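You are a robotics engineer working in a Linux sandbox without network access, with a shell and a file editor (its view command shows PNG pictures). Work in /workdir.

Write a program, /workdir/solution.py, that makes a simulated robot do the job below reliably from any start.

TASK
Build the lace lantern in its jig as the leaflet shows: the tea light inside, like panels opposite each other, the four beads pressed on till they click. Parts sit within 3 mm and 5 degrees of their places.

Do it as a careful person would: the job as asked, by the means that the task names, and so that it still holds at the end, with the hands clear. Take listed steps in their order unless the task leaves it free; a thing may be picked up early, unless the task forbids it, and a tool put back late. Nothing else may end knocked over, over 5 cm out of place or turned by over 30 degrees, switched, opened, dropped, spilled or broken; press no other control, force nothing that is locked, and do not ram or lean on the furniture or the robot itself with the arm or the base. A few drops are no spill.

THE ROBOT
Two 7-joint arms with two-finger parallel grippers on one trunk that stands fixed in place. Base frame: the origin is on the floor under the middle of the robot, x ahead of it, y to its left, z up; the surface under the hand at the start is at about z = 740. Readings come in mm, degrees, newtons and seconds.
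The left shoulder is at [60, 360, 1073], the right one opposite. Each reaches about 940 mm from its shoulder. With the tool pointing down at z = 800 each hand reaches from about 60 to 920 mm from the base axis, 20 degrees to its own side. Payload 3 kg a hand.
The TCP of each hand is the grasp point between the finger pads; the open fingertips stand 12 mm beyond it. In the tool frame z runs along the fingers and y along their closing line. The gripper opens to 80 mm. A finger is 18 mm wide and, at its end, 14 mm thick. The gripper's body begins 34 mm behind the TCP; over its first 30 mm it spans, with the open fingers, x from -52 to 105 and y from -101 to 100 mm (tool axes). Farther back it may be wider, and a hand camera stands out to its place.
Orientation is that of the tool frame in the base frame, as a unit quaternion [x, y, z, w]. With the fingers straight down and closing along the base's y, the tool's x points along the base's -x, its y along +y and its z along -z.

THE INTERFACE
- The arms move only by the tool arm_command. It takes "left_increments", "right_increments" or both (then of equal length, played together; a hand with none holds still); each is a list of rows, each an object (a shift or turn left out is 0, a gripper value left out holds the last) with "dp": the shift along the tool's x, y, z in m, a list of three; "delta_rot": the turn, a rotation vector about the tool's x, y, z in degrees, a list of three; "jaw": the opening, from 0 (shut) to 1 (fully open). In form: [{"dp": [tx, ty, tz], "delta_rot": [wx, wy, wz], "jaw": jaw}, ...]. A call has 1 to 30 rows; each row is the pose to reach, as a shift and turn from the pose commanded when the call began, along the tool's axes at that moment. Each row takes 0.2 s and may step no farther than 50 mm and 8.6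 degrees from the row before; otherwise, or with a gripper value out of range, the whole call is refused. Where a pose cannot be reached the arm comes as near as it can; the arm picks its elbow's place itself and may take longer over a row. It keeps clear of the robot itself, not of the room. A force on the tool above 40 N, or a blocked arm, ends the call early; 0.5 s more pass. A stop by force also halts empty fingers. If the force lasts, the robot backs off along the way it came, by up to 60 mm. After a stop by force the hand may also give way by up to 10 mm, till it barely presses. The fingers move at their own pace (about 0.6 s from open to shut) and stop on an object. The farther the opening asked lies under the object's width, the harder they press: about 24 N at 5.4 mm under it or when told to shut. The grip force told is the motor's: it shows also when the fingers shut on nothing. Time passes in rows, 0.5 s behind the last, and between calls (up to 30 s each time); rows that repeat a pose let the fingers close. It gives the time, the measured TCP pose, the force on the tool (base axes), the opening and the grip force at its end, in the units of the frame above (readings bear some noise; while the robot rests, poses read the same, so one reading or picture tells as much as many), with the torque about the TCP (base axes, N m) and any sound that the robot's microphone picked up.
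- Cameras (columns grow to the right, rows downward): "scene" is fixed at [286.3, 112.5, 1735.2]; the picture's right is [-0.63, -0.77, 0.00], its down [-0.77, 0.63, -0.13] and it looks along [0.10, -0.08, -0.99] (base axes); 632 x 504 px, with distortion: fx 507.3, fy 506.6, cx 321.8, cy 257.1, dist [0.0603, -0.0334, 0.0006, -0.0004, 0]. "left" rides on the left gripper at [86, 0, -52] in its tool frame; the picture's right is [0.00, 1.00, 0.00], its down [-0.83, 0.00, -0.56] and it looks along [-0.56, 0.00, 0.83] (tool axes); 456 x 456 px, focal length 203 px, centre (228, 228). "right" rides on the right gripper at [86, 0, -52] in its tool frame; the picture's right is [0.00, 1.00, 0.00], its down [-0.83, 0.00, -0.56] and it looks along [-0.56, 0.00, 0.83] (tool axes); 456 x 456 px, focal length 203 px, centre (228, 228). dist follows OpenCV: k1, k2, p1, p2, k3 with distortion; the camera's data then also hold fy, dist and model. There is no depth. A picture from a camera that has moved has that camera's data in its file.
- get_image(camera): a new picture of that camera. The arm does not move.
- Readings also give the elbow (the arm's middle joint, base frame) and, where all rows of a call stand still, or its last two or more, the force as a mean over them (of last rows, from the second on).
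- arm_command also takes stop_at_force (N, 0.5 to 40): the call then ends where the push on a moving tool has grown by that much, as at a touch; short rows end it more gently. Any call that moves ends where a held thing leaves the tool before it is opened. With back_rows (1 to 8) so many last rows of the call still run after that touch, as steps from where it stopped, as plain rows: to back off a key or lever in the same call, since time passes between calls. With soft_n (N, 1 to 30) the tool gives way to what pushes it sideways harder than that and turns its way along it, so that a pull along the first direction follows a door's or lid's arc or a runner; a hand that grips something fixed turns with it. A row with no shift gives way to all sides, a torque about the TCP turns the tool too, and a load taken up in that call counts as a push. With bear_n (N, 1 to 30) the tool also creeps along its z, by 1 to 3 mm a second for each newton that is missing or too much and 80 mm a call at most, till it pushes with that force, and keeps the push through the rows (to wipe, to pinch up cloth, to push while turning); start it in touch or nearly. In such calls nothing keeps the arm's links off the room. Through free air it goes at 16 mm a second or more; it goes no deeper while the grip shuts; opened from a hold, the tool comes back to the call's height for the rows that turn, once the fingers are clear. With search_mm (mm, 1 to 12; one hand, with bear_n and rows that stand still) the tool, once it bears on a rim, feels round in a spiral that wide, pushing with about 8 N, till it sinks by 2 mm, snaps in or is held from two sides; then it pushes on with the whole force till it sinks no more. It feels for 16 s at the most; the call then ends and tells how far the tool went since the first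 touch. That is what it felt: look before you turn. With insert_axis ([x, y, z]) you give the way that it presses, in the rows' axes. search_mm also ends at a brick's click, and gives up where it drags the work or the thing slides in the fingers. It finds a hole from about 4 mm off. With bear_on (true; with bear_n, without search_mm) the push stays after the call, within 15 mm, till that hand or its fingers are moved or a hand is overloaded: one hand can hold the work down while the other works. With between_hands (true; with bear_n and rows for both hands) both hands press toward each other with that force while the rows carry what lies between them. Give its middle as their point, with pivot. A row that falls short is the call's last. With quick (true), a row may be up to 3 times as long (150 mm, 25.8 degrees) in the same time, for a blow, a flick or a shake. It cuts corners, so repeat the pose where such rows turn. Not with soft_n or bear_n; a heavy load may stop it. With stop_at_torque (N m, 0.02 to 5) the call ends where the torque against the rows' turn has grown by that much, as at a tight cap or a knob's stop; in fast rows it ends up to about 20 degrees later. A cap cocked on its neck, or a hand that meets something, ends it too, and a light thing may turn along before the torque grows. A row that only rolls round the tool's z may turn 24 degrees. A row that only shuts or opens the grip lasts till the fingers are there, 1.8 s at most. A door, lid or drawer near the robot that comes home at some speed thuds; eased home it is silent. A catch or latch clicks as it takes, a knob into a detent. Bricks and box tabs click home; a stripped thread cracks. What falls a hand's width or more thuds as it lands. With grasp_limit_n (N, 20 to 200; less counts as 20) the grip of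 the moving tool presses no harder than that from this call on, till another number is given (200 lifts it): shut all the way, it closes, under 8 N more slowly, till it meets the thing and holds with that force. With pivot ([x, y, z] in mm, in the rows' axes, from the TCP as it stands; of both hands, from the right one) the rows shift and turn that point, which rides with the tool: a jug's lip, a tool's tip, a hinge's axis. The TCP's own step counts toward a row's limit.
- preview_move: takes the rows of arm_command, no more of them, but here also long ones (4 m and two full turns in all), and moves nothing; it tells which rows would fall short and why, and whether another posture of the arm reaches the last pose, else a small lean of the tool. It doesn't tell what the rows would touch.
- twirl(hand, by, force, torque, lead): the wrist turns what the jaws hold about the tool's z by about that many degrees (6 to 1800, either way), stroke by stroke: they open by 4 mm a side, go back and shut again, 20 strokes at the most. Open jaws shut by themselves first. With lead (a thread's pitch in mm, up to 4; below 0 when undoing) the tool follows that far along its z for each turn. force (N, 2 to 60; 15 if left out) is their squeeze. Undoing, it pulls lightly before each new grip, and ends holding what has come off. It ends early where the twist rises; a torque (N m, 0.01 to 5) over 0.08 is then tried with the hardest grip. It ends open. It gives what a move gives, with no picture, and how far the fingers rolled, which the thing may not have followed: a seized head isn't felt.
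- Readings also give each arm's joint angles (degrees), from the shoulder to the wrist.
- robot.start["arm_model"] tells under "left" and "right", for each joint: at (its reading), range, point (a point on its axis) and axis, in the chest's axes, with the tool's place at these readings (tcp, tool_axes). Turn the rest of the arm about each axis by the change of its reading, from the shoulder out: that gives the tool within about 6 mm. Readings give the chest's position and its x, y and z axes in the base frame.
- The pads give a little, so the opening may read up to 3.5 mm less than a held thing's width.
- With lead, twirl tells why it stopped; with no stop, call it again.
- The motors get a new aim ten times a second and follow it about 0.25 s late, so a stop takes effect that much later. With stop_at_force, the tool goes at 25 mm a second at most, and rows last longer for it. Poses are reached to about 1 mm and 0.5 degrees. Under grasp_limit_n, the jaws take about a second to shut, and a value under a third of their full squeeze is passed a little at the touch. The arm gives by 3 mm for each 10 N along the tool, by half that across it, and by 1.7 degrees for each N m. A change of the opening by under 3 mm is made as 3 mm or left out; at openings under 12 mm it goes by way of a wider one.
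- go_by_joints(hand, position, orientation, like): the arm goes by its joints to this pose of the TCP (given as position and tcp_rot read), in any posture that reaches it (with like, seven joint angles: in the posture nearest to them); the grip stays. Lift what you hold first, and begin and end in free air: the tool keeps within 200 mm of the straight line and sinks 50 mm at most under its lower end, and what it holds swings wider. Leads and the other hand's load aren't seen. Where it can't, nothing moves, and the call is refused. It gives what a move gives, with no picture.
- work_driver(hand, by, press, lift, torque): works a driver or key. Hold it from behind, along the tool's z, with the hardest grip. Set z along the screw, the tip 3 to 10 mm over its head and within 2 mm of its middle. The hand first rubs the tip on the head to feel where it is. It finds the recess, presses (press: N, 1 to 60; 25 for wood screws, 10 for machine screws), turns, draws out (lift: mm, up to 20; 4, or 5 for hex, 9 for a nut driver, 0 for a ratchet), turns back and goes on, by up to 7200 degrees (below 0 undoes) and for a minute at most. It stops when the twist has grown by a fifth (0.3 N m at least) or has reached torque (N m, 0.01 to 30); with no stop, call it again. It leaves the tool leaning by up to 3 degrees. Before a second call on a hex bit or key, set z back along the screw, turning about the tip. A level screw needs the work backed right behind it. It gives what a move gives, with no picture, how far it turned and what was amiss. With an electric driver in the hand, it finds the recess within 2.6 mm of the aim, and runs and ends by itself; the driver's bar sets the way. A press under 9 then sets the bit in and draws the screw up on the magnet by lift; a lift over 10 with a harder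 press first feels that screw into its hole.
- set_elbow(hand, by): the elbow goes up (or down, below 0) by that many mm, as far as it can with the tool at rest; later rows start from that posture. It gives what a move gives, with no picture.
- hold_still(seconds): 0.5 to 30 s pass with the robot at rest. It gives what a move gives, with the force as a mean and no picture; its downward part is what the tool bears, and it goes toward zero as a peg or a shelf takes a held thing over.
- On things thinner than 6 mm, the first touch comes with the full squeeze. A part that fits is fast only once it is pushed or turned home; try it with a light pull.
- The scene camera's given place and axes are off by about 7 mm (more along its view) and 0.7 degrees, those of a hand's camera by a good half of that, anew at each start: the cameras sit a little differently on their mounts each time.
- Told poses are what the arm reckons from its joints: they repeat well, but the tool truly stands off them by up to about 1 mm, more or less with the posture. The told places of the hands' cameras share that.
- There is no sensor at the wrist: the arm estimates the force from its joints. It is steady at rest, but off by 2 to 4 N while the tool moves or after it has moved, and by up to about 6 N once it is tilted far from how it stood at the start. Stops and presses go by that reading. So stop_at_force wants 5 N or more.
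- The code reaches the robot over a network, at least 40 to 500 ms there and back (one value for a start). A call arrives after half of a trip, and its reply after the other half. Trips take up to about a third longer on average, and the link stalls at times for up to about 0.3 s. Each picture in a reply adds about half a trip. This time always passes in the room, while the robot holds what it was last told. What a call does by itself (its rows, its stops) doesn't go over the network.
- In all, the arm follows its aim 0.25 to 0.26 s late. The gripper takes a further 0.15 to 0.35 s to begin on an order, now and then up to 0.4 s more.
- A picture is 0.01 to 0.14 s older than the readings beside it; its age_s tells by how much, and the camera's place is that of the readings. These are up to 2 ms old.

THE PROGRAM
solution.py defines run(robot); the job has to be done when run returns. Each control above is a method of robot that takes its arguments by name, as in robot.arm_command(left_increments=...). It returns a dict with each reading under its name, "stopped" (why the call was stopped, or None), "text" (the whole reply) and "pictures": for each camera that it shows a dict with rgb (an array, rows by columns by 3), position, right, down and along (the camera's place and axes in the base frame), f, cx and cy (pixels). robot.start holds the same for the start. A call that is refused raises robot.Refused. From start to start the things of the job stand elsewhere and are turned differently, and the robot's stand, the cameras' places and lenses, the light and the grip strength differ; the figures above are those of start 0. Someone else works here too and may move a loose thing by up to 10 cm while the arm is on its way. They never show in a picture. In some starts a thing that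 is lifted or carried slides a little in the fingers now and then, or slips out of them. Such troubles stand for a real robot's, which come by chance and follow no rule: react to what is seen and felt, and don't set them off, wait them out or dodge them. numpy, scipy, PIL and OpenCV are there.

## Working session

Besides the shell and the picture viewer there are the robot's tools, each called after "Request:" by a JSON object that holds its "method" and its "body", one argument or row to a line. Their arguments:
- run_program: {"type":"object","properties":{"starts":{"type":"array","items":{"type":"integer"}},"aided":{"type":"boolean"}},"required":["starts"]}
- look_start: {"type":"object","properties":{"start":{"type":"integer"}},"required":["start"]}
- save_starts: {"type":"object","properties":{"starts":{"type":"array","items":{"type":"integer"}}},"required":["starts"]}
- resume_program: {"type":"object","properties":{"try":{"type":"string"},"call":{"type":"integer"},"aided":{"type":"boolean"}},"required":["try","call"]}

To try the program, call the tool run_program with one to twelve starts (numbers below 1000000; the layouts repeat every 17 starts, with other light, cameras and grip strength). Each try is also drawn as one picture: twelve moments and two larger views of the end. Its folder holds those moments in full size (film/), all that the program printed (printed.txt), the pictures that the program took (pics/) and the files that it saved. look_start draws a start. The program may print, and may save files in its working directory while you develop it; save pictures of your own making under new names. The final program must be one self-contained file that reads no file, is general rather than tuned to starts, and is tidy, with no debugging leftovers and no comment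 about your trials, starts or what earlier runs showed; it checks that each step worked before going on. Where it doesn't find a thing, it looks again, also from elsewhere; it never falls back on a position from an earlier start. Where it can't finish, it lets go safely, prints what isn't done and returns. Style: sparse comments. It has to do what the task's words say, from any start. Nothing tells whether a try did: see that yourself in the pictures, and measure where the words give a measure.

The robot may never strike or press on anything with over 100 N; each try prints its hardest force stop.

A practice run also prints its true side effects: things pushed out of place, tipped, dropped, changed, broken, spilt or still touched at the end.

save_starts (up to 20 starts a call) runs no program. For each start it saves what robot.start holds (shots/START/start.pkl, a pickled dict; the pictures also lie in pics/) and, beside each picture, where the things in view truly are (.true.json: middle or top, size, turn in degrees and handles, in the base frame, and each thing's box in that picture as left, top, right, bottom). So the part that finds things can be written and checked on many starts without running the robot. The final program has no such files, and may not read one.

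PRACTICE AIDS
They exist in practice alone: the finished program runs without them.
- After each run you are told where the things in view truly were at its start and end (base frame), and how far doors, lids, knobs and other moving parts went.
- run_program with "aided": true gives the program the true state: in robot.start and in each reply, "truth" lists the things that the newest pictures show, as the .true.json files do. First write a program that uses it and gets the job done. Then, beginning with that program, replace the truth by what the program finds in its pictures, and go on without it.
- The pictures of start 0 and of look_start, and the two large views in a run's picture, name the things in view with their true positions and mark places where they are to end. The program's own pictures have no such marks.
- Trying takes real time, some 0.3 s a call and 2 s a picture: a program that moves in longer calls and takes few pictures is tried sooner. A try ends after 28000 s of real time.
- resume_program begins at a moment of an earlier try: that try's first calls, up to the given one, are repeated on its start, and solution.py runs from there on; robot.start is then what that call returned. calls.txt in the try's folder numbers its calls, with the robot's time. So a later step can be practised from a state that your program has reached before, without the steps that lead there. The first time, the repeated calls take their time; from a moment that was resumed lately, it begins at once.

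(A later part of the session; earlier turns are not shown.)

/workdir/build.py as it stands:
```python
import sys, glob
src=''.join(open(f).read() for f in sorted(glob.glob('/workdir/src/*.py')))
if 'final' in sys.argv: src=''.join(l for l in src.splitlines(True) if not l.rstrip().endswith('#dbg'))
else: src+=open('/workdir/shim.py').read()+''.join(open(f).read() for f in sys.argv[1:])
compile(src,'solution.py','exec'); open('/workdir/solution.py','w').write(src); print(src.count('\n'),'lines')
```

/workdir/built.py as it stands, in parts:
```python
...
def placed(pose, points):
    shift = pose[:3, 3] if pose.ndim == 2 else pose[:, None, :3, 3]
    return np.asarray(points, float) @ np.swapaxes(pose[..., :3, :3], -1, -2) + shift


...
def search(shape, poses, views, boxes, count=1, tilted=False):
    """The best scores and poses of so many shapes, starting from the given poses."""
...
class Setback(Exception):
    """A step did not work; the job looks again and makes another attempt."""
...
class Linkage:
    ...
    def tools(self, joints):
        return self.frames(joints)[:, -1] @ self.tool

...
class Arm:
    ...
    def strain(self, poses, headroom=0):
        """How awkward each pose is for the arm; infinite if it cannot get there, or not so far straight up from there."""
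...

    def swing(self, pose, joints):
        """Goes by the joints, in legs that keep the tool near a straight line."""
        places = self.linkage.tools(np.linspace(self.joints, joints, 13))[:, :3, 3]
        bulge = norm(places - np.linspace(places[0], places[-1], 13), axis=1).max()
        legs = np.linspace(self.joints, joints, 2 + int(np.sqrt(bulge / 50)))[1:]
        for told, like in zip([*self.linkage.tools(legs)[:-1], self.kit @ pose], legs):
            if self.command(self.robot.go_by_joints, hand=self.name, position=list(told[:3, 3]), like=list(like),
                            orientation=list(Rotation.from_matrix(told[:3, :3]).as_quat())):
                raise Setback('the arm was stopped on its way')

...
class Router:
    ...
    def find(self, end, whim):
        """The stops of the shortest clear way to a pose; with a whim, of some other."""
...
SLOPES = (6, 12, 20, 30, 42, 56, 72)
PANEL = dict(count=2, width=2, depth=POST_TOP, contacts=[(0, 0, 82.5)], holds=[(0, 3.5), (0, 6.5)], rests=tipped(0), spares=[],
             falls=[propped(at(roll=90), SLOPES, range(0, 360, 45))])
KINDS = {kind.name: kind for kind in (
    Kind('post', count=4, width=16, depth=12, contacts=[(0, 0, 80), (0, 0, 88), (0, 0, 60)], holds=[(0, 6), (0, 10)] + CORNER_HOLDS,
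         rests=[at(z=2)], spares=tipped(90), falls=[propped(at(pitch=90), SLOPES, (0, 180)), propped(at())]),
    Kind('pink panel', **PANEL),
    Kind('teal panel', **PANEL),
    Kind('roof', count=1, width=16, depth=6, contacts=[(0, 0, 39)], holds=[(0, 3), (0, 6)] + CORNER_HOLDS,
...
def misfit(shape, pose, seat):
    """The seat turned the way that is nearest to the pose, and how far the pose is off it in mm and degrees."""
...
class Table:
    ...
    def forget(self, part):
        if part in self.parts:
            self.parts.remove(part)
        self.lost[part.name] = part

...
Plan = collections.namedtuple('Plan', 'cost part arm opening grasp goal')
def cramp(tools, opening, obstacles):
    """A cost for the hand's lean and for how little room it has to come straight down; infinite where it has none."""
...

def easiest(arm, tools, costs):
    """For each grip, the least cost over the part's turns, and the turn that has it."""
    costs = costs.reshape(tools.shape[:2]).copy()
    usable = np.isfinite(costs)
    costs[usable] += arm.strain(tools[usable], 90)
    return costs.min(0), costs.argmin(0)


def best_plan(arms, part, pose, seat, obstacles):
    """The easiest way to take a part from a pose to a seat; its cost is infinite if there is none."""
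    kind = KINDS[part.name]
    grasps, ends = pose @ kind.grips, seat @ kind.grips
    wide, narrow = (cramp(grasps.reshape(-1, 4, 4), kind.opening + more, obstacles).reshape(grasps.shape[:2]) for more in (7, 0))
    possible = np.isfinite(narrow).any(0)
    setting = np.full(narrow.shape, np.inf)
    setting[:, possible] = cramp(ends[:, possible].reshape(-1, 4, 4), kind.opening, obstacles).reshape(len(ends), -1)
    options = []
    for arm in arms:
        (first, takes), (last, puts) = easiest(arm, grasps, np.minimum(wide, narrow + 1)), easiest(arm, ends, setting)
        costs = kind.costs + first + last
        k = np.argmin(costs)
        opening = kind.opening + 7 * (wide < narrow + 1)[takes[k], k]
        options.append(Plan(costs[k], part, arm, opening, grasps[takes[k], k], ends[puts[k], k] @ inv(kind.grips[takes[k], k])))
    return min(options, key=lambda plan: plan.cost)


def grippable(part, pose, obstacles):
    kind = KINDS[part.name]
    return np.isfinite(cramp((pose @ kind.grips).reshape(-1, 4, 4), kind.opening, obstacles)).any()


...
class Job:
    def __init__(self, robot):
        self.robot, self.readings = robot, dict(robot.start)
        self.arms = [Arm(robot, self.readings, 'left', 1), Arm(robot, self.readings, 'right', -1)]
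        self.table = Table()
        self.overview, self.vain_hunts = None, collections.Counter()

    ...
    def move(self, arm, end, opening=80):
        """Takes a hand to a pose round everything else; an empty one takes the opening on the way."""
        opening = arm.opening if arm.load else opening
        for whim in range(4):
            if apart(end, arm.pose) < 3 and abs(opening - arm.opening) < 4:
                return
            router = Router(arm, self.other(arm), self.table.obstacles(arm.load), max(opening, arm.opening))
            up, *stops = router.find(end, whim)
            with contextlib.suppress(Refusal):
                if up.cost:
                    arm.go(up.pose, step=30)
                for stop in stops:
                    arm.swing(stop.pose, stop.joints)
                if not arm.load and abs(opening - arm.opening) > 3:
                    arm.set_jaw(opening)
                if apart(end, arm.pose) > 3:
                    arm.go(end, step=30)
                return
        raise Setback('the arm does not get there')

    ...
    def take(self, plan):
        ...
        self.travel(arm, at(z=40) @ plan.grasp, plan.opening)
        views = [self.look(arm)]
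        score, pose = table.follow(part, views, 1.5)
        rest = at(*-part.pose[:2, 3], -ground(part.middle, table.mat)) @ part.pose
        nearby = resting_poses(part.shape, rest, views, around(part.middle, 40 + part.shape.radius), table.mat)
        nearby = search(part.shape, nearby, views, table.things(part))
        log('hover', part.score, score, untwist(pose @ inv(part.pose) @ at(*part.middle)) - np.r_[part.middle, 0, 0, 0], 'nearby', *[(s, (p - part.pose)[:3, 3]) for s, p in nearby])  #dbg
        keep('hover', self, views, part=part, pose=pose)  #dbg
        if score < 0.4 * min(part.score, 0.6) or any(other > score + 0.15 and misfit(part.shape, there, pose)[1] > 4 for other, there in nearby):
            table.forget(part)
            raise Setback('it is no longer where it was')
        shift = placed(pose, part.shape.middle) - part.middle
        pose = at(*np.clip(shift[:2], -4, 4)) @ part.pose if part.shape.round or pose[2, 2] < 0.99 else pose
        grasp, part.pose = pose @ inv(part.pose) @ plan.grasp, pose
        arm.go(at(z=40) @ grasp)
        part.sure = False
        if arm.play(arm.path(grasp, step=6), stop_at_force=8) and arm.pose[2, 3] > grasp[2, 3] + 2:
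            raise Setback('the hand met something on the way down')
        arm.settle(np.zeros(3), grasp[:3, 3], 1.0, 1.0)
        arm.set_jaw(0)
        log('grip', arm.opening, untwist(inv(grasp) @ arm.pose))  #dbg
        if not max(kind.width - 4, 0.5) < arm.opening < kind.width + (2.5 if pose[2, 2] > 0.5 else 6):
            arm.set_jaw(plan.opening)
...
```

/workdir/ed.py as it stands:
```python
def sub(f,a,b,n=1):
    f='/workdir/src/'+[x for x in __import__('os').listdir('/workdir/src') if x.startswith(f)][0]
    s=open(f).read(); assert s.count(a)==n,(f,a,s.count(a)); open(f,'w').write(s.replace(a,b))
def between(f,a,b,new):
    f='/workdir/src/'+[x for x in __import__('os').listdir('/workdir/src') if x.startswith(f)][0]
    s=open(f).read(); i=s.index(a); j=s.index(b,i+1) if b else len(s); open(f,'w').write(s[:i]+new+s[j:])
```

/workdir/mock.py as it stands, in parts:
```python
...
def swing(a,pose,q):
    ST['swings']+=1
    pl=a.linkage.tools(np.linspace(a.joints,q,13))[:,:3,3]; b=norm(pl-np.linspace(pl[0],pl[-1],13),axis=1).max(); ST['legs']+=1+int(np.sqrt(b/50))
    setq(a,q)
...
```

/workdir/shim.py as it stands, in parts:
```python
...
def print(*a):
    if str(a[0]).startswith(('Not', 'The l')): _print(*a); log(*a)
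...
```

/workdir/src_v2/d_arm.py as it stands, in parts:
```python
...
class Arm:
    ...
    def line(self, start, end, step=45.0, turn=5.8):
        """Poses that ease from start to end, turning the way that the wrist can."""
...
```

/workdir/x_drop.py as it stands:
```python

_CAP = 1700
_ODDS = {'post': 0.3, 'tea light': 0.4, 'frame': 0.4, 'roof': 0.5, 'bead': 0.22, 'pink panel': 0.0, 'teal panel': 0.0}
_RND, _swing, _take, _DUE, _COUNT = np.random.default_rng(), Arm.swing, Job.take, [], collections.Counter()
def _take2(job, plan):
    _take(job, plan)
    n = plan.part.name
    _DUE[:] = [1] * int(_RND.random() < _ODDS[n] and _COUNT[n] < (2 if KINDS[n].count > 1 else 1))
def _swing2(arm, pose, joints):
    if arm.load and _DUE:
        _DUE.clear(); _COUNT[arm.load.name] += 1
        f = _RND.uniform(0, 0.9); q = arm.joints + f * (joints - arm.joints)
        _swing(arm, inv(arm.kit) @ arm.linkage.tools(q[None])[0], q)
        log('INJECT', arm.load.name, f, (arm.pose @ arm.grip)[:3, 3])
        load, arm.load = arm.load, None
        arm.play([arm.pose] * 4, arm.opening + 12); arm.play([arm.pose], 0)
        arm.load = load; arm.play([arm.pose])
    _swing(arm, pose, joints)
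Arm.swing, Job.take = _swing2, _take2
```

```bash
cd /workdir && cat > e1.py <<'E'
from ed import *
sub('d','def swing(self, pose, joints):\n        """Goes by the joints, in legs that keep the tool near a straight line."""','def swing(self, pose, joints, more_legs=0):\n        """Goes by the joints, in legs that keep the tool near a straight line."""')
sub('d','2 + int(np.sqrt(bulge / 50)))[1:]','2 + int(np.sqrt(bulge / 50)) + more_legs)[1:]')
sub('f','arm.swing(stop.pose, stop.joints)','arm.swing(stop.pose, stop.joints, 3 * whim)')
sub('e',"contacts=[(0, 0, 82.5)], holds=[(0, 3.5), (0, 6.5)]","contacts=[(0, 0, 75), (0, 0, 83)], holds=[(0, 3.5), (0, 6.5)]")
sub('e',"contacts=[(0, 0, 80), (0, 0, 88), (0, 0, 60)]","contacts=[(0, 0, z) for z in (78.5, 88, 60, 35, 10)]")
sub('f','self.overview, self.vain_hunts = None, collections.Counter()','self.overview, self.vain_hunts, self.doubted = None, collections.Counter(), []')
between('f',"        if score < 0.4 * min(part.score, 0.6)","        shift = placed(pose",'''        if score < 0.4 * min(part.score, 0.6) or any(other > score + 0.15 and misfit(part.shape, there, pose)[1] > 4 for other, there in nearby):
            if all(norm(part.middle - place) > 4 for place in self.doubted):
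                self.doubted.append(part.middle)
                table.forget(part)
                raise Setback('it is no longer where it was')
            pose = part.pose
''')
between('e','def easiest(','def grippable(','''def easiest(arm, tools, costs):
    """The least cost over a grip's turns, and the turn that has it."""
    costs, usable = costs.copy(), np.isfinite(costs)
    costs[usable] += arm.strain(tools[usable], 90)
    return costs.min(0), costs.argmin(0)


def best_plan(arms, part, pose, seat, obstacles):
    """The easiest way to take a part from a pose to a seat; its cost is infinite if there is none."""
    kind = KINDS[part.name]
    grasps, ends = pose @ kind.grips, seat @ kind.grips
    wide, narrow = (cramp(grasps.reshape(-1, 4, 4), kind.opening + more, obstacles).reshape(grasps.shape[:2]) for more in (7, 0))
    taking, setting = np.minimum(wide, narrow + 1), np.full(narrow.shape, np.inf)
    possible = np.isfinite(taking).any(0)
    setting[:, possible] = cramp(ends[:, possible].reshape(-1, 4, 4), kind.opening, obstacles).reshape(len(ends), -1)
    floors, best = kind.costs + taking.min(0) + setting.min(0), Plan(np.inf, part, *[None] * 4)
    for some, arm in itertools.product(np.array_split(np.argsort(floors), len(floors) // 8 + 1), arms):
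        if floors[some[0]] + 1 >= best.cost:
            break
        (first, takes), (last, puts) = easiest(arm, grasps[:, some], taking[:, some]), easiest(arm, ends[:, some], setting[:, some])
        for k, cost, take, put in zip(some, kind.costs[some] + first + last, takes, puts):
            if cost < best.cost:
                opening = kind.opening + 7 * (wide < narrow + 1)[take, k]
                best = Plan(cost, part, arm, opening, grasps[take, k], ends[put, k] @ inv(kind.grips[take, k]))
    return best


''')
E
python3 e1.py; sed -i 's/def _swing2(arm, pose, joints):/def _swing2(arm, pose, joints, more=0):/; s/^    _swing(arm, pose, joints)/    _swing(arm, pose, joints, more)/' x_drop.py; cat mock.py | head -60; python3 mock.py 0 4 | cut -c1-400
```

```text
from dev import *
import collections
from numpy.linalg import inv,norm
OUT=[]; ST=collections.Counter()
def setq(a,q):
    T=a.linkage.tools(q[None])[0]; a.readings[a.name+'_joint angles']=list(q); a.readings[a.name+'_position']=list(T[:3,3]); a.readings[a.name+'_tcp_rot']=list(S.Rotation.from_matrix(T[:3,:3]).as_quat())
def play(a,poses,jaw=None,**o):
    if jaw is not None:
        a.readings[a.name+'_gripper_width']=jaw if jaw or not a.want else a.want-0.5; return False
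    q=a.joints
    for P in poses[::-1][::3][::-1]:
        n=a.postures(P[None],q)[0]
        if np.isnan(n[0]): ST['short']+=1; return False
        q=n; setq(a,q)
    return False
def swing(a,pose,q):
    ST['swings']+=1
    pl=a.linkage.tools(np.linspace(a.joints,q,13))[:,:3,3]; b=norm(pl-np.linspace(pl[0],pl[-1],13),axis=1).max(); ST['legs']+=1+int(np.sqrt(b/50))
    setq(a,q)
S.Arm.play=play; S.Arm.swing=swing; S.Arm.reaches=lambda a,p:True; S.Arm.want=0
find=S.Router.find
def f2(r,end,whim):
    w=find(r,end,whim); ST['via']+=len(w)>2
    if r.arm.load: ST['zmax']=max(ST['zmax'],int(max(s.pose[2,3] for s in w)))
    return w
S.Router.find=f2
def take(J,plan):
    a,p=plan.arm,plan.part
    lean=lambda T:np.degrees(np.arccos(-0.999999*T[2,2]))
    OUT.append(f"{p.name[:4]}{a.name[0].upper()}{plan.cost:.0f}"+(f"({lean(plan.grasp):.0f}/{lean(plan.goal@inv(p.pose)@plan.grasp):.0f})" if plan.cost>4 else ''))
    a.mishaps.append(plan.grasp); J.travel(a,S.at(z=40)@plan.grasp,plan.opening); a.go(plan.grasp); a.want=S.KINDS[p.name].width; a.set_jaw(0); a.want=0
    a.grip=inv(a.pose)@p.pose; a.load,a.origin=p,p.pose; a.mishaps.pop()
S.Job.take=take
def insert(J,a,goal,attempt): a.go(goal@inv(a.grip)); a.snapped=True; return True
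S.Job.insert=insert
S.Job.measure=lambda J,a:setattr(a.load,'pose',a.pose@a.grip)
S.Job.lantern_views=lambda J:[]
S.Table.check=lambda *a:1; S.Table.goal=lambda t,p,seat,v:seat
S.Job.look=lambda J,a:None
def stock(J,*a):
    J.withdraw()
    for p in J.table.parts:
        if not p.sure:
            ST['views']=min(ST['views'] or 9,len(J.views_of(p.middle,110+2.5*p.shape.radius))); p.sure=True; p.hemmed=None
            if p.pose[2,2]>0.9: p.pose=S.at(*p.pose[:2,3],S.ground(p.middle,J.table.mat))
            else: p.pose=S.at(z=S.ground(p.middle,J.table.mat)-S.placed(p.pose,p.shape.points)[:,2].min())@p.pose
S.Job.take_stock=stock
S.Job.prepare=lambda J:True
def lg(*a):
    if a[0] in('SETBACK','NO WAY','SHORT','nudge'): OUT.append('['+' '.join(' '.join(str(x).split()) for x in a)[:150]+']')
    if a[0]=='watch': W.append((a[1],a[2],*a[4]))
S.log=lg; S.print=lambda *a: OUT.append(a[0]) if a[0].startswith('Not') else None
W=[]
def ready(n):
    J=truth_job(n); OUT.clear(); ST.clear(); W.clear()
    for p in J.table.parts: p.sure=True
    for a in J.arms: setq(a,a.postures(a.home[None])[0])
    for a,b in(J.arms,J.arms[::-1]): a.bounds=np.r_[S.WALLS,S.grown(b.bodies(b.postures(b.home[None]))[0],15)]
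    return J
if __name__=='__main__':Traceback (most recent call last):
  File "/workdir/mock.py", line 62, in <module>
    J=ready(n); t=time.time(); J.build(); w=np.array(W)
                               ~~~~~~~^^
  File "/workdir/built.py", line 1741, in build
    while steps and self.persist(steps[0][0], functools.partial(self.fit_part, *steps[0])):
                    ~~~~~~~~~~~~^^^^^^^^^^^^^^^^^^^^^^^^^^^^^^^^^^^^^^^^^^^^^^^^^^^^^^^^^^
  File "/workdir/built.py", line 1731, in persist
    if step(attempt):
       ~~~~^^^^^^^^^
  File "/workdir/built.py", line 1694, in fit_part
    plan = self.fetch(name, seat)
  File "/workdir/built.py", line 1681, in fetch
    self.take(plan)
    ~~~~~~~~~^^^^^^
  File "/workdir/mock.py", line 31, in take
    a.mishaps.append(plan.grasp); J.travel(a,S.at(z=40)@plan.grasp,plan.opening); a.go(plan.grasp); a.want=S.KINDS[p.name].width; a.set_jaw(0); a.want=0
                                  ~~~~~~~~^^^^^^^^^^^^^^^^^^^^^^^^^^^^^^^^^^^^^^
  File "/workdir/built.py", line 1342, in travel
    self.move(arm, end, opening)
    ~~~~~~~~~^^^^^^^^^^^^^^^^^^^
  File "/workdir/built.py", line 1332, in move
    arm.swing(stop.pose, stop.joints, 3 * whim)
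    ~~~~~~~~~^^^^^^^^^^^^^^^^^^^^^^^^^^^^^^^^^^
TypeError: swing() takes 3 positional arguments but 4 were given
```

```bash
cd /workdir && sed -i 's/^def swing(a,pose,q):/def swing(a,pose,q,more=0):/' mock.py && python3 mock.py 0 4 6 | cut -c1-400; python3 - <<'E'
s=open('x_drop.py').read()
s=s.replace("'post': 0.3, 'tea light': 0.4, 'frame': 0.4, 'roof': 0.5, 'bead': 0.22","'post': 0.0, 'tea light': 0.3, 'frame': 0.5, 'roof': 0.5, 'bead': 0.25")
open('x_drop.py','w').write(s)
E
python3 build.py x_drop.py
```

```text
0 17 s {'via': 2, 'swings': 75, 'legs': 97, 'zmax': 306} watch 14 loss 0.0 j5 88.0 
    tea R3 postL2 postL2 postL2 postL2 pinkR2 pinkR2 tealR3 tealR3 framL2 beadL3 beadL4 beadR4(20/20) beadL5(20/20) roofR2
4 24 s {'via': 2, 'swings': 94, 'legs': 116, 'zmax': 306, 'views': 4} watch 13 loss 0.0 j5 104.0 
    tea L3 beadR5(20/20) postL2 postL2 postL2 postL2 pinkR2 pinkR2 tealR3 tealR3 beadR6(20/20) framL2 beadR3 beadR4 beadR4(20/20) [nudge bead [ -4. -128. -8.26] right 40 [ 23. -150.13 -3. -127.28 127.28 0. ] [ 23. -125.13 -3. ]] beadR4(10/10) roofR2
6 15 s {'via': 0, 'swings': 95, 'legs': 121, 'zmax': 321, 'views': 4} watch 14 loss 0.7 j5 109.0 
    tea L2 beadR5(10/10) beadR12(20/50) postL2 postL2 postL2 postL2 pinkR2 pinkR2 tealR3 tealR3 beadR8(20/20) framL2 beadR2 beadL3 beadL3 beadL5(10/10) roofR2
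1810 lines
```

Request:
{"method": "run_program", "body": {
  "starts": [21,22,23,24,27,32]
}}

```text
start 21: the program ran to its end; ended at 1403 s after 918 calls; force stops 0; side effects: none; picture: runs/027_start21/film.png
truly, at the start (base frame, mm): lantern post middle [564.0, 165.0, 813.0], turned -90.0 degrees; lantern post middle [564.0, 225.0, 813.0], turned -90.0 degrees; lantern post middle [504.0, 165.0, 813.0], turned -90.0 degrees; lantern post middle [504.0, 225.0, 813.0], turned -90.0 degrees; pink lace panel middle [579.0, -125.0, 796.0], turned -90.0 degrees; pink lace panel middle [475.0, -125.0, 796.0], turned -90.0 degrees; teal lace panel middle [527.0, -125.0, 796.0], turned -90.0 degrees; teal lace panel middle [423.0, -125.0, 796.0], turned -90.0 degrees; battery tea light middle [409.0, 159.0, 767.0], turned 53.0 degrees; lantern top frame middle [394.0, 265.0, 760.0], turned -90.0 degrees; lantern roof middle [548.0, -258.0, 771.0], turned 179.0 degrees; pearl end bead middle [595.0, -31.0, 757.0], turned 68.0 degrees; pearl end bead middle [339.0, -138.0, 757.0], turned 75.0 degrees; pearl end bead middle [430.0, -60.0, 757.0], turned -12.0 degrees; pearl end bead middle [500.0, -93.0, 757.0], turned -66.0 degrees; lantern base middle [504.0, 35.0, 757.0], turned -90.0 degrees
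truly, at the end (base frame, mm): lantern post middle [463.0, 78.0, 817.0], turned -90.0 degrees; lantern post middle [463.0, -6.0, 817.0], turned -90.0 degrees; lantern post middle [547.0, 78.0, 817.0], turned -90.0 degrees; lantern post middle [547.0, -6.0, 818.0], turned -90.0 degrees; pink lace panel middle [547.0, 36.0, 814.0], turned -90.0 degrees; pink lace panel middle [463.0, 36.0, 814.0], turned -91.0 degrees; teal lace panel middle [505.0, 78.0, 814.0], turned 180.0 degrees; teal lace panel middle [505.0, -7.0, 814.0], turned -180.0 degrees; lantern top frame middle [505.0, 36.0, 868.0], turned -90.0 degrees; lantern roof middle [525.0, -97.0, 778.0], turned 106.0 degrees; pearl end bead middle [547.0, -6.0, 882.0], turned 127.0 degrees; pearl end bead middle [463.0, -6.0, 882.0], turned 104.0 degrees; pearl end bead middle [463.0, 78.0, 881.0], turned -132.0 degrees; pearl end bead middle [547.0, 78.0, 882.0], turned -63.0 degrees
Not done: roof

start 22: the program ran to its end; ended at 951 s after 612 calls; force stops 0; side effects: none; picture: runs/027_start22/film.png
truly, at the start (base frame, mm): lantern post middle [514.0, 65.0, 813.0], turned -90.0 degrees; lantern post middle [514.0, 125.0, 813.0], turned -90.0 degrees; lantern post middle [454.0, 65.0, 813.0], turned -90.0 degrees; lantern post middle [454.0, 125.0, 813.0], turned -90.0 degrees; pink lace panel middle [529.0, -225.0, 796.0], turned -90.0 degrees; pink lace panel middle [425.0, -225.0, 796.0], turned -90.0 degrees; teal lace panel middle [477.0, -225.0, 796.0], turned -90.0 degrees; teal lace panel middle [373.0, -225.0, 796.0], turned -90.0 degrees; battery tea light middle [357.0, -45.0, 767.0], turned 95.0 degrees; lantern top frame middle [344.0, 165.0, 760.0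], turned -90.0 degrees; lantern roof middle [415.0, -379.0, 771.0], turned 125.0 degrees; pearl end bead middle [519.0, -302.0, 757.0], turned -176.0 degrees; pearl end bead middle [553.0, 81.0, 757.0], turned 87.0 degrees; pearl end bead middle [443.0, -150.0, 757.0], turned 104.0 degrees; pearl end bead middle [328.0, -273.0, 757.0], turned -130.0 degrees; lantern leaflet middle [727.0, -47.0, 873.0], turned -84.0 degrees
truly, at the end (base frame, mm): lantern post middle [413.0, -22.0, 817.0], turned -90.0 degrees; lantern post middle [412.0, -106.0, 818.0], turned -90.0 degrees; lantern post middle [497.0, -23.0, 818.0], turned -90.0 degrees; lantern post middle [496.0, -106.0, 817.0], turned -90.0 degrees; pink lace panel middle [496.0, -65.0, 814.0], turned -90.0 degrees; pink lace panel middle [413.0, -64.0, 814.0], turned -91.0 degrees; teal lace panel middle [455.0, -23.0, 814.0], turned 180.0 degrees; teal lace panel middle [455.0, -106.0, 814.0], turned 180.0 degrees; battery tea light middle [455.0, -64.0, 779.0], turned 5.0 degrees; lantern top frame middle [454.0, -65.0, 868.0], turned -90.0 degrees; lantern roof middle [415.0, -379.0, 771.0], turned 125.0 degrees; pearl end bead middle [496.0, -106.0, 882.0], turned -146.0 degrees; pearl end bead middle [377.0, -169.0, 756.0], turned 95.0 degrees; pearl end bead middle [413.0, -106.0, 882.0], turned -55.0 degrees
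Not done: bead, bead, roof

start 23: the program ran to its end; ended at 829 s after 386 calls; force stops 0; side effects: none; picture: runs/027_start23/film.png
truly, at the start (base frame, mm): lantern post middle [614.0, 165.0, 813.0], turned -90.0 degrees; lantern post middle [614.0, 225.0, 813.0], turned -90.0 degrees; lantern post middle [554.0, 165.0, 813.0], turned -90.0 degrees; lantern post middle [554.0, 225.0, 813.0], turned -90.0 degrees; pink lace panel middle [629.0, -125.0, 796.0], turned -90.0 degrees; pink lace panel middle [525.0, -125.0, 796.0], turned -90.0 degrees; teal lace panel middle [577.0, -125.0, 796.0], turned -90.0 degrees; teal lace panel middle [473.0, -125.0, 796.0], turned -90.0 degrees; battery tea light middle [437.0, 146.0, 767.0], turned 132.0 degrees; lantern top frame middle [444.0, 265.0, 760.0], turned -90.0 degrees; lantern roof middle [480.0, -261.0, 771.0], turned 14.0 degrees; pearl end bead middle [635.0, -225.0, 757.0], turned 4.0 degrees; pearl end bead middle [719.0, 92.0, 748.0], turned 59.0 degrees; pearl end bead middle [355.0, 2.0, 749.0], turned -99.0 degrees; pearl end bead middle [542.0, -54.0, 757.0], turned 178.0 degrees; lantern base middle [554.0, 35.0, 757.0], turned -90.0 degrees
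truly, at the end (base frame, mm): lantern post middle [614.0, 165.0, 813.0], turned -90.0 degrees; lantern post middle [614.0, 225.0, 813.0], turned -90.0 degrees; lantern post middle [554.0, 165.0, 813.0], turned -90.0 degrees; lantern post middle [554.0, 225.0, 813.0], turned -90.0 degrees; pink lace panel middle [629.0, -125.0, 796.0], turned -90.0 degrees; pink lace panel middle [525.0, -125.0, 796.0], turned -90.0 degrees; teal lace panel middle [577.0, -125.0, 796.0], turned -90.0 degrees; teal lace panel middle [473.0, -125.0, 796.0], turned -90.0 degrees; battery tea light middle [426.0, 186.0, 766.0], turned -90.0 degrees; lantern top frame middle [444.0, 265.0, 760.0], turned -90.0 degrees; lantern roof middle [480.0, -261.0, 771.0], turned 14.0 degrees; pearl end bead middle [635.0, -225.0, 757.0], turned 4.0 degrees; pearl end bead middle [719.0, 92.0, 748.0], turned 59.0 degrees; pearl end bead middle [355.0, 2.0, 749.0], turned -99.0 degrees; pearl end bead middle [542.0, -54.0, 757.0], turned 178.0 degrees
Not done: tea light, post, post, post, post, pink panel, pink panel, teal panel, teal panel, frame, bead, bead, bead, bead, roof

start 24: the program ran to its end; ended at 1392 s after 742 calls; force stops 0; side effects: none; picture: runs/027_start24/film.png
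truly, at the start (base frame, mm): lantern post middle [514.0, 115.0, 813.0], turned -90.0 degrees; lantern post middle [514.0, 175.0, 813.0], turned -90.0 degrees; lantern post middle [454.0, 115.0, 813.0], turned -90.0 degrees; lantern post middle [454.0, 175.0, 813.0], turned -90.0 degrees; pink lace panel middle [529.0, -175.0, 796.0], turned -90.0 degrees; pink lace panel middle [425.0, -175.0, 796.0], turned -90.0 degrees; teal lace panel middle [477.0, -175.0, 796.0], turned -90.0 degrees; teal lace panel middle [373.0, -175.0, 796.0], turned -90.0 degrees; battery tea light middle [358.0, 91.0, 767.0], turned -41.0 degrees; lantern top frame middle [344.0, 215.0, 760.0], turned -90.0 degrees; lantern roof middle [482.0, -297.0, 771.0], turned -85.0 degrees; pearl end bead middle [265.0, -71.0, 757.0], turned -86.0 degrees; pearl end bead middle [279.0, 10.0, 757.0], turned -95.0 degrees; pearl end bead middle [290.0, 67.0, 757.0], turned -32.0 degrees; pearl end bead middle [552.0, -257.0, 757.0], turned 21.0 degrees; lantern leaflet middle [721.0, -20.0, 873.0], turned -81.0 degrees
truly, at the end (base frame, mm): lantern post middle [496.0, 28.0, 817.0], turned 180.0 degrees; lantern post middle [412.0, -57.0, 817.0], turned -90.0 degrees; lantern post middle [411.0, 28.0, 817.0], turned -90.0 degrees; lantern post middle [496.0, -57.0, 817.0], turned -90.0 degrees; pink lace panel middle [496.0, -15.0, 814.0], turned -90.0 degrees; pink lace panel middle [412.0, -14.0, 814.0], turned -90.0 degrees; teal lace panel middle [455.0, 28.0, 814.0], turned -180.0 degrees; teal lace panel middle [454.0, -57.0, 814.0], turned -180.0 degrees; battery tea light middle [453.0, -14.0, 779.0], turned -53.0 degrees; lantern top frame middle [454.0, -14.0, 868.0], turned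 -90.0 degrees; lantern roof middle [482.0, -297.0, 771.0], turned -85.0 degrees; pearl end bead middle [412.0, -57.0, 882.0], turned -69.0 degrees; pearl end bead middle [496.0, 28.0, 882.0], turned -66.0 degrees; pearl end bead middle [377.0, 33.0, 757.0], turned -43.0 degrees; pearl end bead middle [496.0, -57.0, 882.0], turned 52.0 degrees
Not done: bead, roof

start 27: the program ran to its end; ended at 1216 s after 683 calls; force stops 0; side effects: none; picture: runs/027_start27/film.png
truly, at the start (base frame, mm): lantern post middle [514.0, 115.0, 813.0], turned -90.0 degrees; lantern post middle [514.0, 175.0, 813.0], turned -90.0 degrees; lantern post middle [454.0, 115.0, 813.0], turned -90.0 degrees; lantern post middle [454.0, 175.0, 813.0], turned -90.0 degrees; pink lace panel middle [529.0, -175.0, 796.0], turned -90.0 degrees; pink lace panel middle [425.0, -175.0, 796.0], turned -90.0 degrees; teal lace panel middle [477.0, -175.0, 796.0], turned -90.0 degrees; teal lace panel middle [373.0, -175.0, 796.0], turned -90.0 degrees; battery tea light middle [346.0, 48.0, 767.0], turned 132.0 degrees; lantern top frame middle [344.0, 215.0, 760.0], turned -90.0 degrees; lantern roof middle [372.0, -345.0, 771.0], turned 55.0 degrees; pearl end bead middle [562.0, 156.0, 757.0], turned -93.0 degrees; pearl end bead middle [580.0, -190.0, 748.0], turned 99.0 degrees; pearl end bead middle [523.0, -288.0, 757.0], turned 70.0 degrees; pearl end bead middle [366.0, -236.0, 757.0], turned 6.0 degrees; lantern leaflet middle [730.0, -108.0, 873.0], turned -99.0 degrees
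truly, at the end (base frame, mm): lantern post middle [412.0, -57.0, 817.0], turned -90.0 degrees; lantern post middle [497.0, 27.0, 817.0], turned 180.0 degrees; lantern post middle [496.0, -57.0, 817.0], turned -90.0 degrees; lantern post middle [413.0, 28.0, 817.0], turned -89.0 degrees; pink lace panel middle [413.0, -14.0, 814.0], turned -90.0 degrees; teal lace panel middle [455.0, 28.0, 814.0], turned 179.0 degrees; teal lace panel middle [454.0, -57.0, 814.0], turned 180.0 degrees; lantern top frame middle [455.0, -15.0, 868.0], turned -91.0 degrees; lantern roof middle [455.0, -14.0, 888.0], turned 90.0 degrees; pearl end bead middle [496.0, -57.0, 881.0], turned -153.0 degrees; pearl end bead middle [497.0, 27.0, 881.0], turned -83.0 degrees; pearl end bead middle [412.0, -57.0, 881.0], turned 122.0 degrees; pearl end bead middle [413.0, 28.0, 881.0], turned 37.0 degrees
The lantern is built.

start 32: the program ran to its end; ended at 1174 s after 736 calls; force stops 0; side effects: none; picture: runs/027_start32/film.png
truly, at the start (base frame, mm): lantern post middle [564.0, 215.0, 813.0], turned -90.0 degrees; lantern post middle [564.0, 275.0, 813.0], turned -90.0 degrees; lantern post middle [504.0, 215.0, 813.0], turned -90.0 degrees; lantern post middle [504.0, 275.0, 813.0], turned -90.0 degrees; pink lace panel middle [579.0, -75.0, 796.0], turned -90.0 degrees; pink lace panel middle [475.0, -75.0, 796.0], turned -90.0 degrees; teal lace panel middle [527.0, -75.0, 796.0], turned -90.0 degrees; teal lace panel middle [423.0, -75.0, 796.0], turned -90.0 degrees; battery tea light middle [372.0, 97.0, 767.0], turned 110.0 degrees; lantern top frame middle [394.0, 315.0, 760.0], turned -90.0 degrees; lantern roof middle [405.0, -233.0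, 771.0], turned -159.0 degrees; pearl end bead middle [498.0, -37.0, 757.0], turned 87.0 degrees; pearl end bead middle [666.0, -40.0, 748.0], turned 88.0 degrees; pearl end bead middle [587.0, 84.0, 757.0], turned -30.0 degrees; pearl end bead middle [668.0, 41.0, 748.0], turned -92.0 degrees; lantern base middle [504.0, 85.0, 757.0], turned -90.0 degrees
truly, at the end (base frame, mm): lantern post middle [462.0, 127.0, 817.0], turned -89.0 degrees; lantern post middle [547.0, 44.0, 817.0], turned -89.0 degrees; lantern post middle [546.0, 128.0, 817.0], turned -90.0 degrees; lantern post middle [463.0, 43.0, 817.0], turned -90.0 degrees; pink lace panel middle [462.0, 85.0, 814.0], turned -89.0 degrees; teal lace panel middle [505.0, 127.0, 814.0], turned 0.0 degrees; teal lace panel middle [504.0, 43.0, 814.0], turned -180.0 degrees; lantern top frame middle [504.0, 86.0, 868.0], turned -90.0 degrees; lantern roof middle [505.0, 86.0, 888.0], turned -1.0 degrees; pearl end bead middle [462.0, 127.0, 881.0], turned 80.0 degrees; pearl end bead middle [546.0, 128.0, 881.0], turned -34.0 degrees; pearl end bead middle [547.0, 44.0, 881.0], turned -79.0 degrees; pearl end bead middle [463.0, 43.0, 881.0], turned 119.0 degrees
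The lantern is built.
```

```bash
cd /workdir && cat > lg.py <<'E'
import sys,re,glob
# condensed log: lg.py RUNGLOB [from to]
for f in sorted(glob.glob(f'/workdir/runs/{sys.argv[1]}/out.txt')):
    print('##',f.split('/')[-2]); seen={}
    a,b=(int(sys.argv[2]),int(sys.argv[3])) if len(sys.argv)>3 else (0,1e9); full=len(sys.argv)>4
    for l in open(f):
        try: n=int(l.split()[0])
        except Exception: continue
        if not a<=n<=b: continue
        if not full and (n<37 or not re.search('SETBACK|STOPPED|REFUSED|SHORT|NO WAY|HARD|INJECT|thud|hunt|spot|nudge|Trace|cpu|Not done|no start|searched|the open|tour',l)): continue
        if ' spot ' in l:
            m=re.findall(r'\[(-?\d\.\d\d), \[([^\]]*)\]\]',l); l=l[:l.find('[')]+' '.join(f"{s}@"+','.join(f'{float(x):.0f}' for x in p.split()) for s,p in m[:2])
        l=re.sub(r'(\d+\.\d)\d(?=[ \]])',r'\1',l.strip()) if not full and ' spot ' not in l else l.strip()
        key=re.sub(r'[-\d.]+','',l)[:30]+str(re.findall(r'-?\d+',l)[1:2]); seen[key]=seen.get(key,0)+1
        if seen[key]<=(99 if full or 'spot' in l else 3): print(l[:190 if full else 130])
E
python3 lg.py '027_start2[12]' | head -120
```

```text
## 027_start21
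70 into the open bead [ -3.8 -127.9 -8.1] None
70 into the open bead [-73.9 -94.9 -8.1] None
70 into the open bead [ 91.0 -65.8 -8.3 ] 4.38
99 spot bead 0.82@-150,1,-18,-0,0,-0 0.82@-150,1,-18,-0,0,-0
99 into the open bead [ -3.8 -127.9 -8.1] None
99 into the open bead [-73.9 -94.9 -8.1] None
130 into the open bead [ -3.8 -127.9 -8.1] None
130 into the open bead [-73.9 -94.9 -8.1] None
353 into the open bead [-73.9 -94.9 -8.1] 5.11
379 spot bead 0.74@-150,-299,-18,-0,0,90 0.73@-150,-299,-18,-0,0,0
389 INJECT frame 0.3 [-61.1 169.3 150.7]
390 HEARD [heard: thud]
392 SETBACK frame it slipped out of the fingers
395 hunt frame [-24.4 125.3 -18. ] [247.6 102.6 113.4] [250.8 38.0 112.4] [-109.5 230.1 -5.9]
403 spot frame 0.69@-63,170,-7,-0,-3,0 0.62@-63,169,-9,-1,-0,-0
500 INJECT bead 0.5 [ 4.8 -127.0 149.0]
501 HEARD [heard: thud]
503 SETBACK bead it slipped out of the fingers
506 hunt bead [29.7 45.2 90.1] [33.1 42.9 74.3] [-150.1 -298.9 -8.1]
510 spot bead 0.26@44,47,106,0,0,0 0.24@34,47,116,-19,86,-12
517 SETBACK bead the fingers did not get it
529 spot bead 0.12@5,42,113,-3,85,-3 0.11@45,46,106,0,0,-0
529 hunt bead [ 17.2 -30.6 105.1] [32.4 42.9 61.5] [-46.0 4.7 106.0] [ 47.6 50.6 115.7]
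538 spot bead 0.27@2,-5,38,-65,38,119
538 nudge bead [ -3.8 -127.9 -8.1] right 40 [ 23.1 -149.8 -3. -127.2 127.2 0. ] [ 23.1 -124.8 -3. ]
558 spot bead 0.66@-4,-109,-18,0,0,-0 0.66@-4,-109,-18,0,0,-0
590 into the open bead [-3.3 1.6 42.6] None
590 SETBACK bead the hand cannot get at it
600 spot bead 0.17@5,14,112,-21,73,30 0.10@3,-6,38,-55,45,103
600 hunt bead [-3.3 1.6 42.6]
609 spot bead 0.23@-2,0,42,-20,9,-0 0.16@3,0,38,-72,32,129
617 spot bead 0.22@-40,41,106,-0,0,0 0.09@-18,46,109,4,7,-1
625 spot bead 0.23@1,-7,45,-85,71,63 0.20@44,27,127,-13,-16,3
633 spot bead 0.16@4,36,109,-1,84,-7 0.13@-1,-9,45,-69,82,50
641 spot bead 0.15@32,36,140,84,75,-55 0.02@39,27,127,-13,-15,-3
650 spot bead 0.81@99,-95,-10,108,33,-108 0.79@98,-95,-10,101,39,-117
660 spot bead 0.70@98,-94,-10,108,33,-108 0.70@98,-94,-10,108,33,-108
660 into the open bead [ 90.3 -99.8 -9.9] 7.06
692 spot bead 0.84@-141,2,-10,123,8,-123 0.84@-141,2,-10,123,8,-123
692 into the open bead [-150.7 1. -9.9 ] 12.16
721 spot bead 0.69@-153,-38,-18,-0,-0,0 0.66@-153,-38,-18,-1,0,0
757 SETBACK roof it is no longer where it was
760 hunt roof [ 10.7 -219.1 -18. ] [ 44.3 -293.3 5.7]
768 spot roof 0.57@35,-225,-17,-0,-0,88 0.53@34,-226,-16,0,-0,88
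777 INJECT roof 0.6 [ 25.3 -71.3 175.0]
778 HEARD [heard: thud]
780 SETBACK roof it slipped out of the fingers
783 hunt roof [ 25.9 -41.5 84.2] [ 30.2 -1.5 106.0] [ 34.8 -225.6 5.7]
787 spot roof 0.53@25,-147,28,-115,88,48 0.09@5,5,100,0,-0,1
787 into the open roof [ 20.9 -130.9 12.0] None
787 SETBACK roof the hand cannot get at it
797 spot roof 0.51@25,-147,29,-116,88,47 0.48@25,-147,29,-116,89,47
797 into the open roof [ 21.1 -131.7 12.1] None
797 SETBACK roof the hand cannot get at it
807 spot roof 0.51@25,-148,29,-116,89,47 0.48@25,-148,29,-116,89,47
807 into the open roof [ 21.1 -131.9 12.1] None
807 SETBACK roof the hand cannot get at it
817 spot roof 0.50@25,-147,29,-116,89,47 0.47@25,-147,29,-116,89,47
817 into the open roof [ 21.1 -131.9 12.2] None
827 spot roof 0.51@25,-147,29,-116,89,47 0.48@25,-147,29,-116,89,47
837 spot roof 0.50@25,-148,29,-116,88,47 0.47@25,-148,29,-116,88,47
847 spot roof 0.50@25,-147,29,-116,88,47 0.47@25,-148,29,-116,88,47
847 into the open roof [ 21.2 -131.9 12.3 ] None
857 spot roof 0.50@25,-147,29,-116,89,47 0.47@25,-147,29,-116,89,47
867 spot roof 0.50@25,-148,29,-116,88,47 0.47@25,-148,29,-116,88,47
877 spot roof 0.51@25,-148,29,-116,88,47 0.48@25,-148,29,-116,88,47
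887 spot roof 0.50@25,-147,29,-116,88,47 0.47@25,-147,29,-116,88,47
897 spot roof 0.50@25,-147,29,-116,88,47 0.47@25,-147,29,-116,88,47
907 spot roof 0.51@25,-147,29,-116,88,47 0.48@25,-148,29,-116,88,47
917 spot roof 0.51@25,-147,29,-116,88,47 0.48@25,-147,29,-116,88,47
918 Not done: roof
918 cpu 143.9 352.00
## 027_start22
47 spot bead 0.55@99,146,-18,-0,-0,0 0.55@99,146,-18,-0,0,-0
85 into the open bead [-10.8 -84.9 -8.2] None
108 STOPPED left stopped in row 3 (left hand): it sank and bears again, or is held from two sides; the commanded pose is now th [ 
108 searched -0.2 [ 0.1 -0.1 -0.2 0.2 0.2 -0.0]
118 into the open bead [-10.8 -84.9 -8.2] None
152 into the open bead [-10.8 -84.9 -8.2] None
338 into the open bead [-10.8 -84.9 -8.2] 12.07
349 INJECT bead 0.3 [ -92.2 -107.6 73.0]
352 SETBACK frame it slipped out of the fingers
357 hunt bead [-92.2 -97.7 -18. ] [-270.1 -291.9 -26. ] [-38.7 -65.8 -6. ] [-10.5 -85.6 -8.2]
367 spot bead 0.64@-87,-105,-10,-1,90,1 0.62@-87,-105,-10,2,88,4
367 into the open bead [ -76.9 -104.2 -9.7] 12.92
367 NO WAY right [ 39. -1. -17. 157. 41. 38. -139.] [ -73.8 -101.4 39.3] [ 19. 11. 5. 164. -22. -5. 5.] 10 0 47.00
367 SETBACK frame there is no clear way
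370 into the open bead [ -76.9 -104.2 -9.7] 15.92
370 NO WAY right [ -14. -30. -1. 143. -0. 67. -105.] [ -73.8 -101.4 39.3] [ 19. 11. 5. 164. -22. -5. 5.] 10 0 47.00
370 SETBACK frame there is no clear way
371 into the open bead [ -76.9 -104.2 -9.7] 18.92
371 NO WAY right [ -14. -30. -1. 143. -0. 67. -105.] [ -73.8 -101.4 39.3] [ 19. 11. 5. 164. -22. -5. 5.] 10 0 47.00
371 SETBACK frame there is no clear way
372 NO WAY right [ -14. -30. -1. 143. -0. 67. -105.] [ -73.8 -101.4 39.3] [ 19. 11. 5. 164. -22. -5. 5.] 10 0 47.00
385 INJECT frame 0.5 [-32.3 101.4 162.3]
388 SETBACK frame it slipped out of the fingers
391 hunt frame [-90.1 108.2 -18. ] [-181.0 258.0 -18. ] [-108.0 230.9 -18. ] [-110.6 229.8 -5.8]
399 spot frame 0.71@-76,109,-9,-10,-1,7 0.59@-76,110,-10,-2,-0,8
473 INJECT bead 0.8 [ -7.2 -8.5 165.6 ]
474 HEARD [heard: thud]
476 SETBACK bead it slipped out of the fingers
480 hunt bead [ 83.2 168.9 -18. ] [ 40.6 -29.6 12.8] [-272.9 -300.0 -26. ] [ 98.9 146.0 -8.2]
489 spot bead 0.06@120,160,-26,-0,0,-0 0.06@99,144,-18,-0,-0,0
497 spot bead 0.20@10,11,35,87,52,-108
497 NO WAY right [ 28. 4. 10. 119. -13. 68. -46.] [-243.6 -300.0 229.0] [nan nan nan nan nan nan nan] 10 0 47.00
497 NO WAY right [ 28. 4. 10. 119. -13. 68. -46.] [-272.9 -270.7 229.0] [nan nan nan nan nan nan nan] 10 0 47.00
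497 tour 0 2
507 spot bead 0.07@141,135,-18,-63,73,63 0.07@132,121,-24,69,39,-90
516 spot bead 0.13@-47,-45,106,-0,0,0 0.12@-57,-35,122,5,88,5
527 spot bead 0.21@-5,6,40,37,77,-29 0.20@-17,19,43,72,78,-53
539 spot bead 0.18@6,-12,111,22,66,-33 0.13@-5,7,40,22,82,-12
548 spot bead 0.23@5,17,38,35,60,-52 0.16@-26,22,43,68,81,-50
556 spot bead 0.19@256,220,-18,-120,15,120 0.09@28,363,-26,-0,0,-0
567 spot bead 0.33@253,219,-18,-114,24,114 0.26@255,220,-18,-118,17,118
597 SETBACK bead there is no clear way
598 SETBACK bead there is no clear way
599 SETBACK bead there is no clear way
612 Not done: bead, bead, roof
612 cpu 104.1 354.19
```

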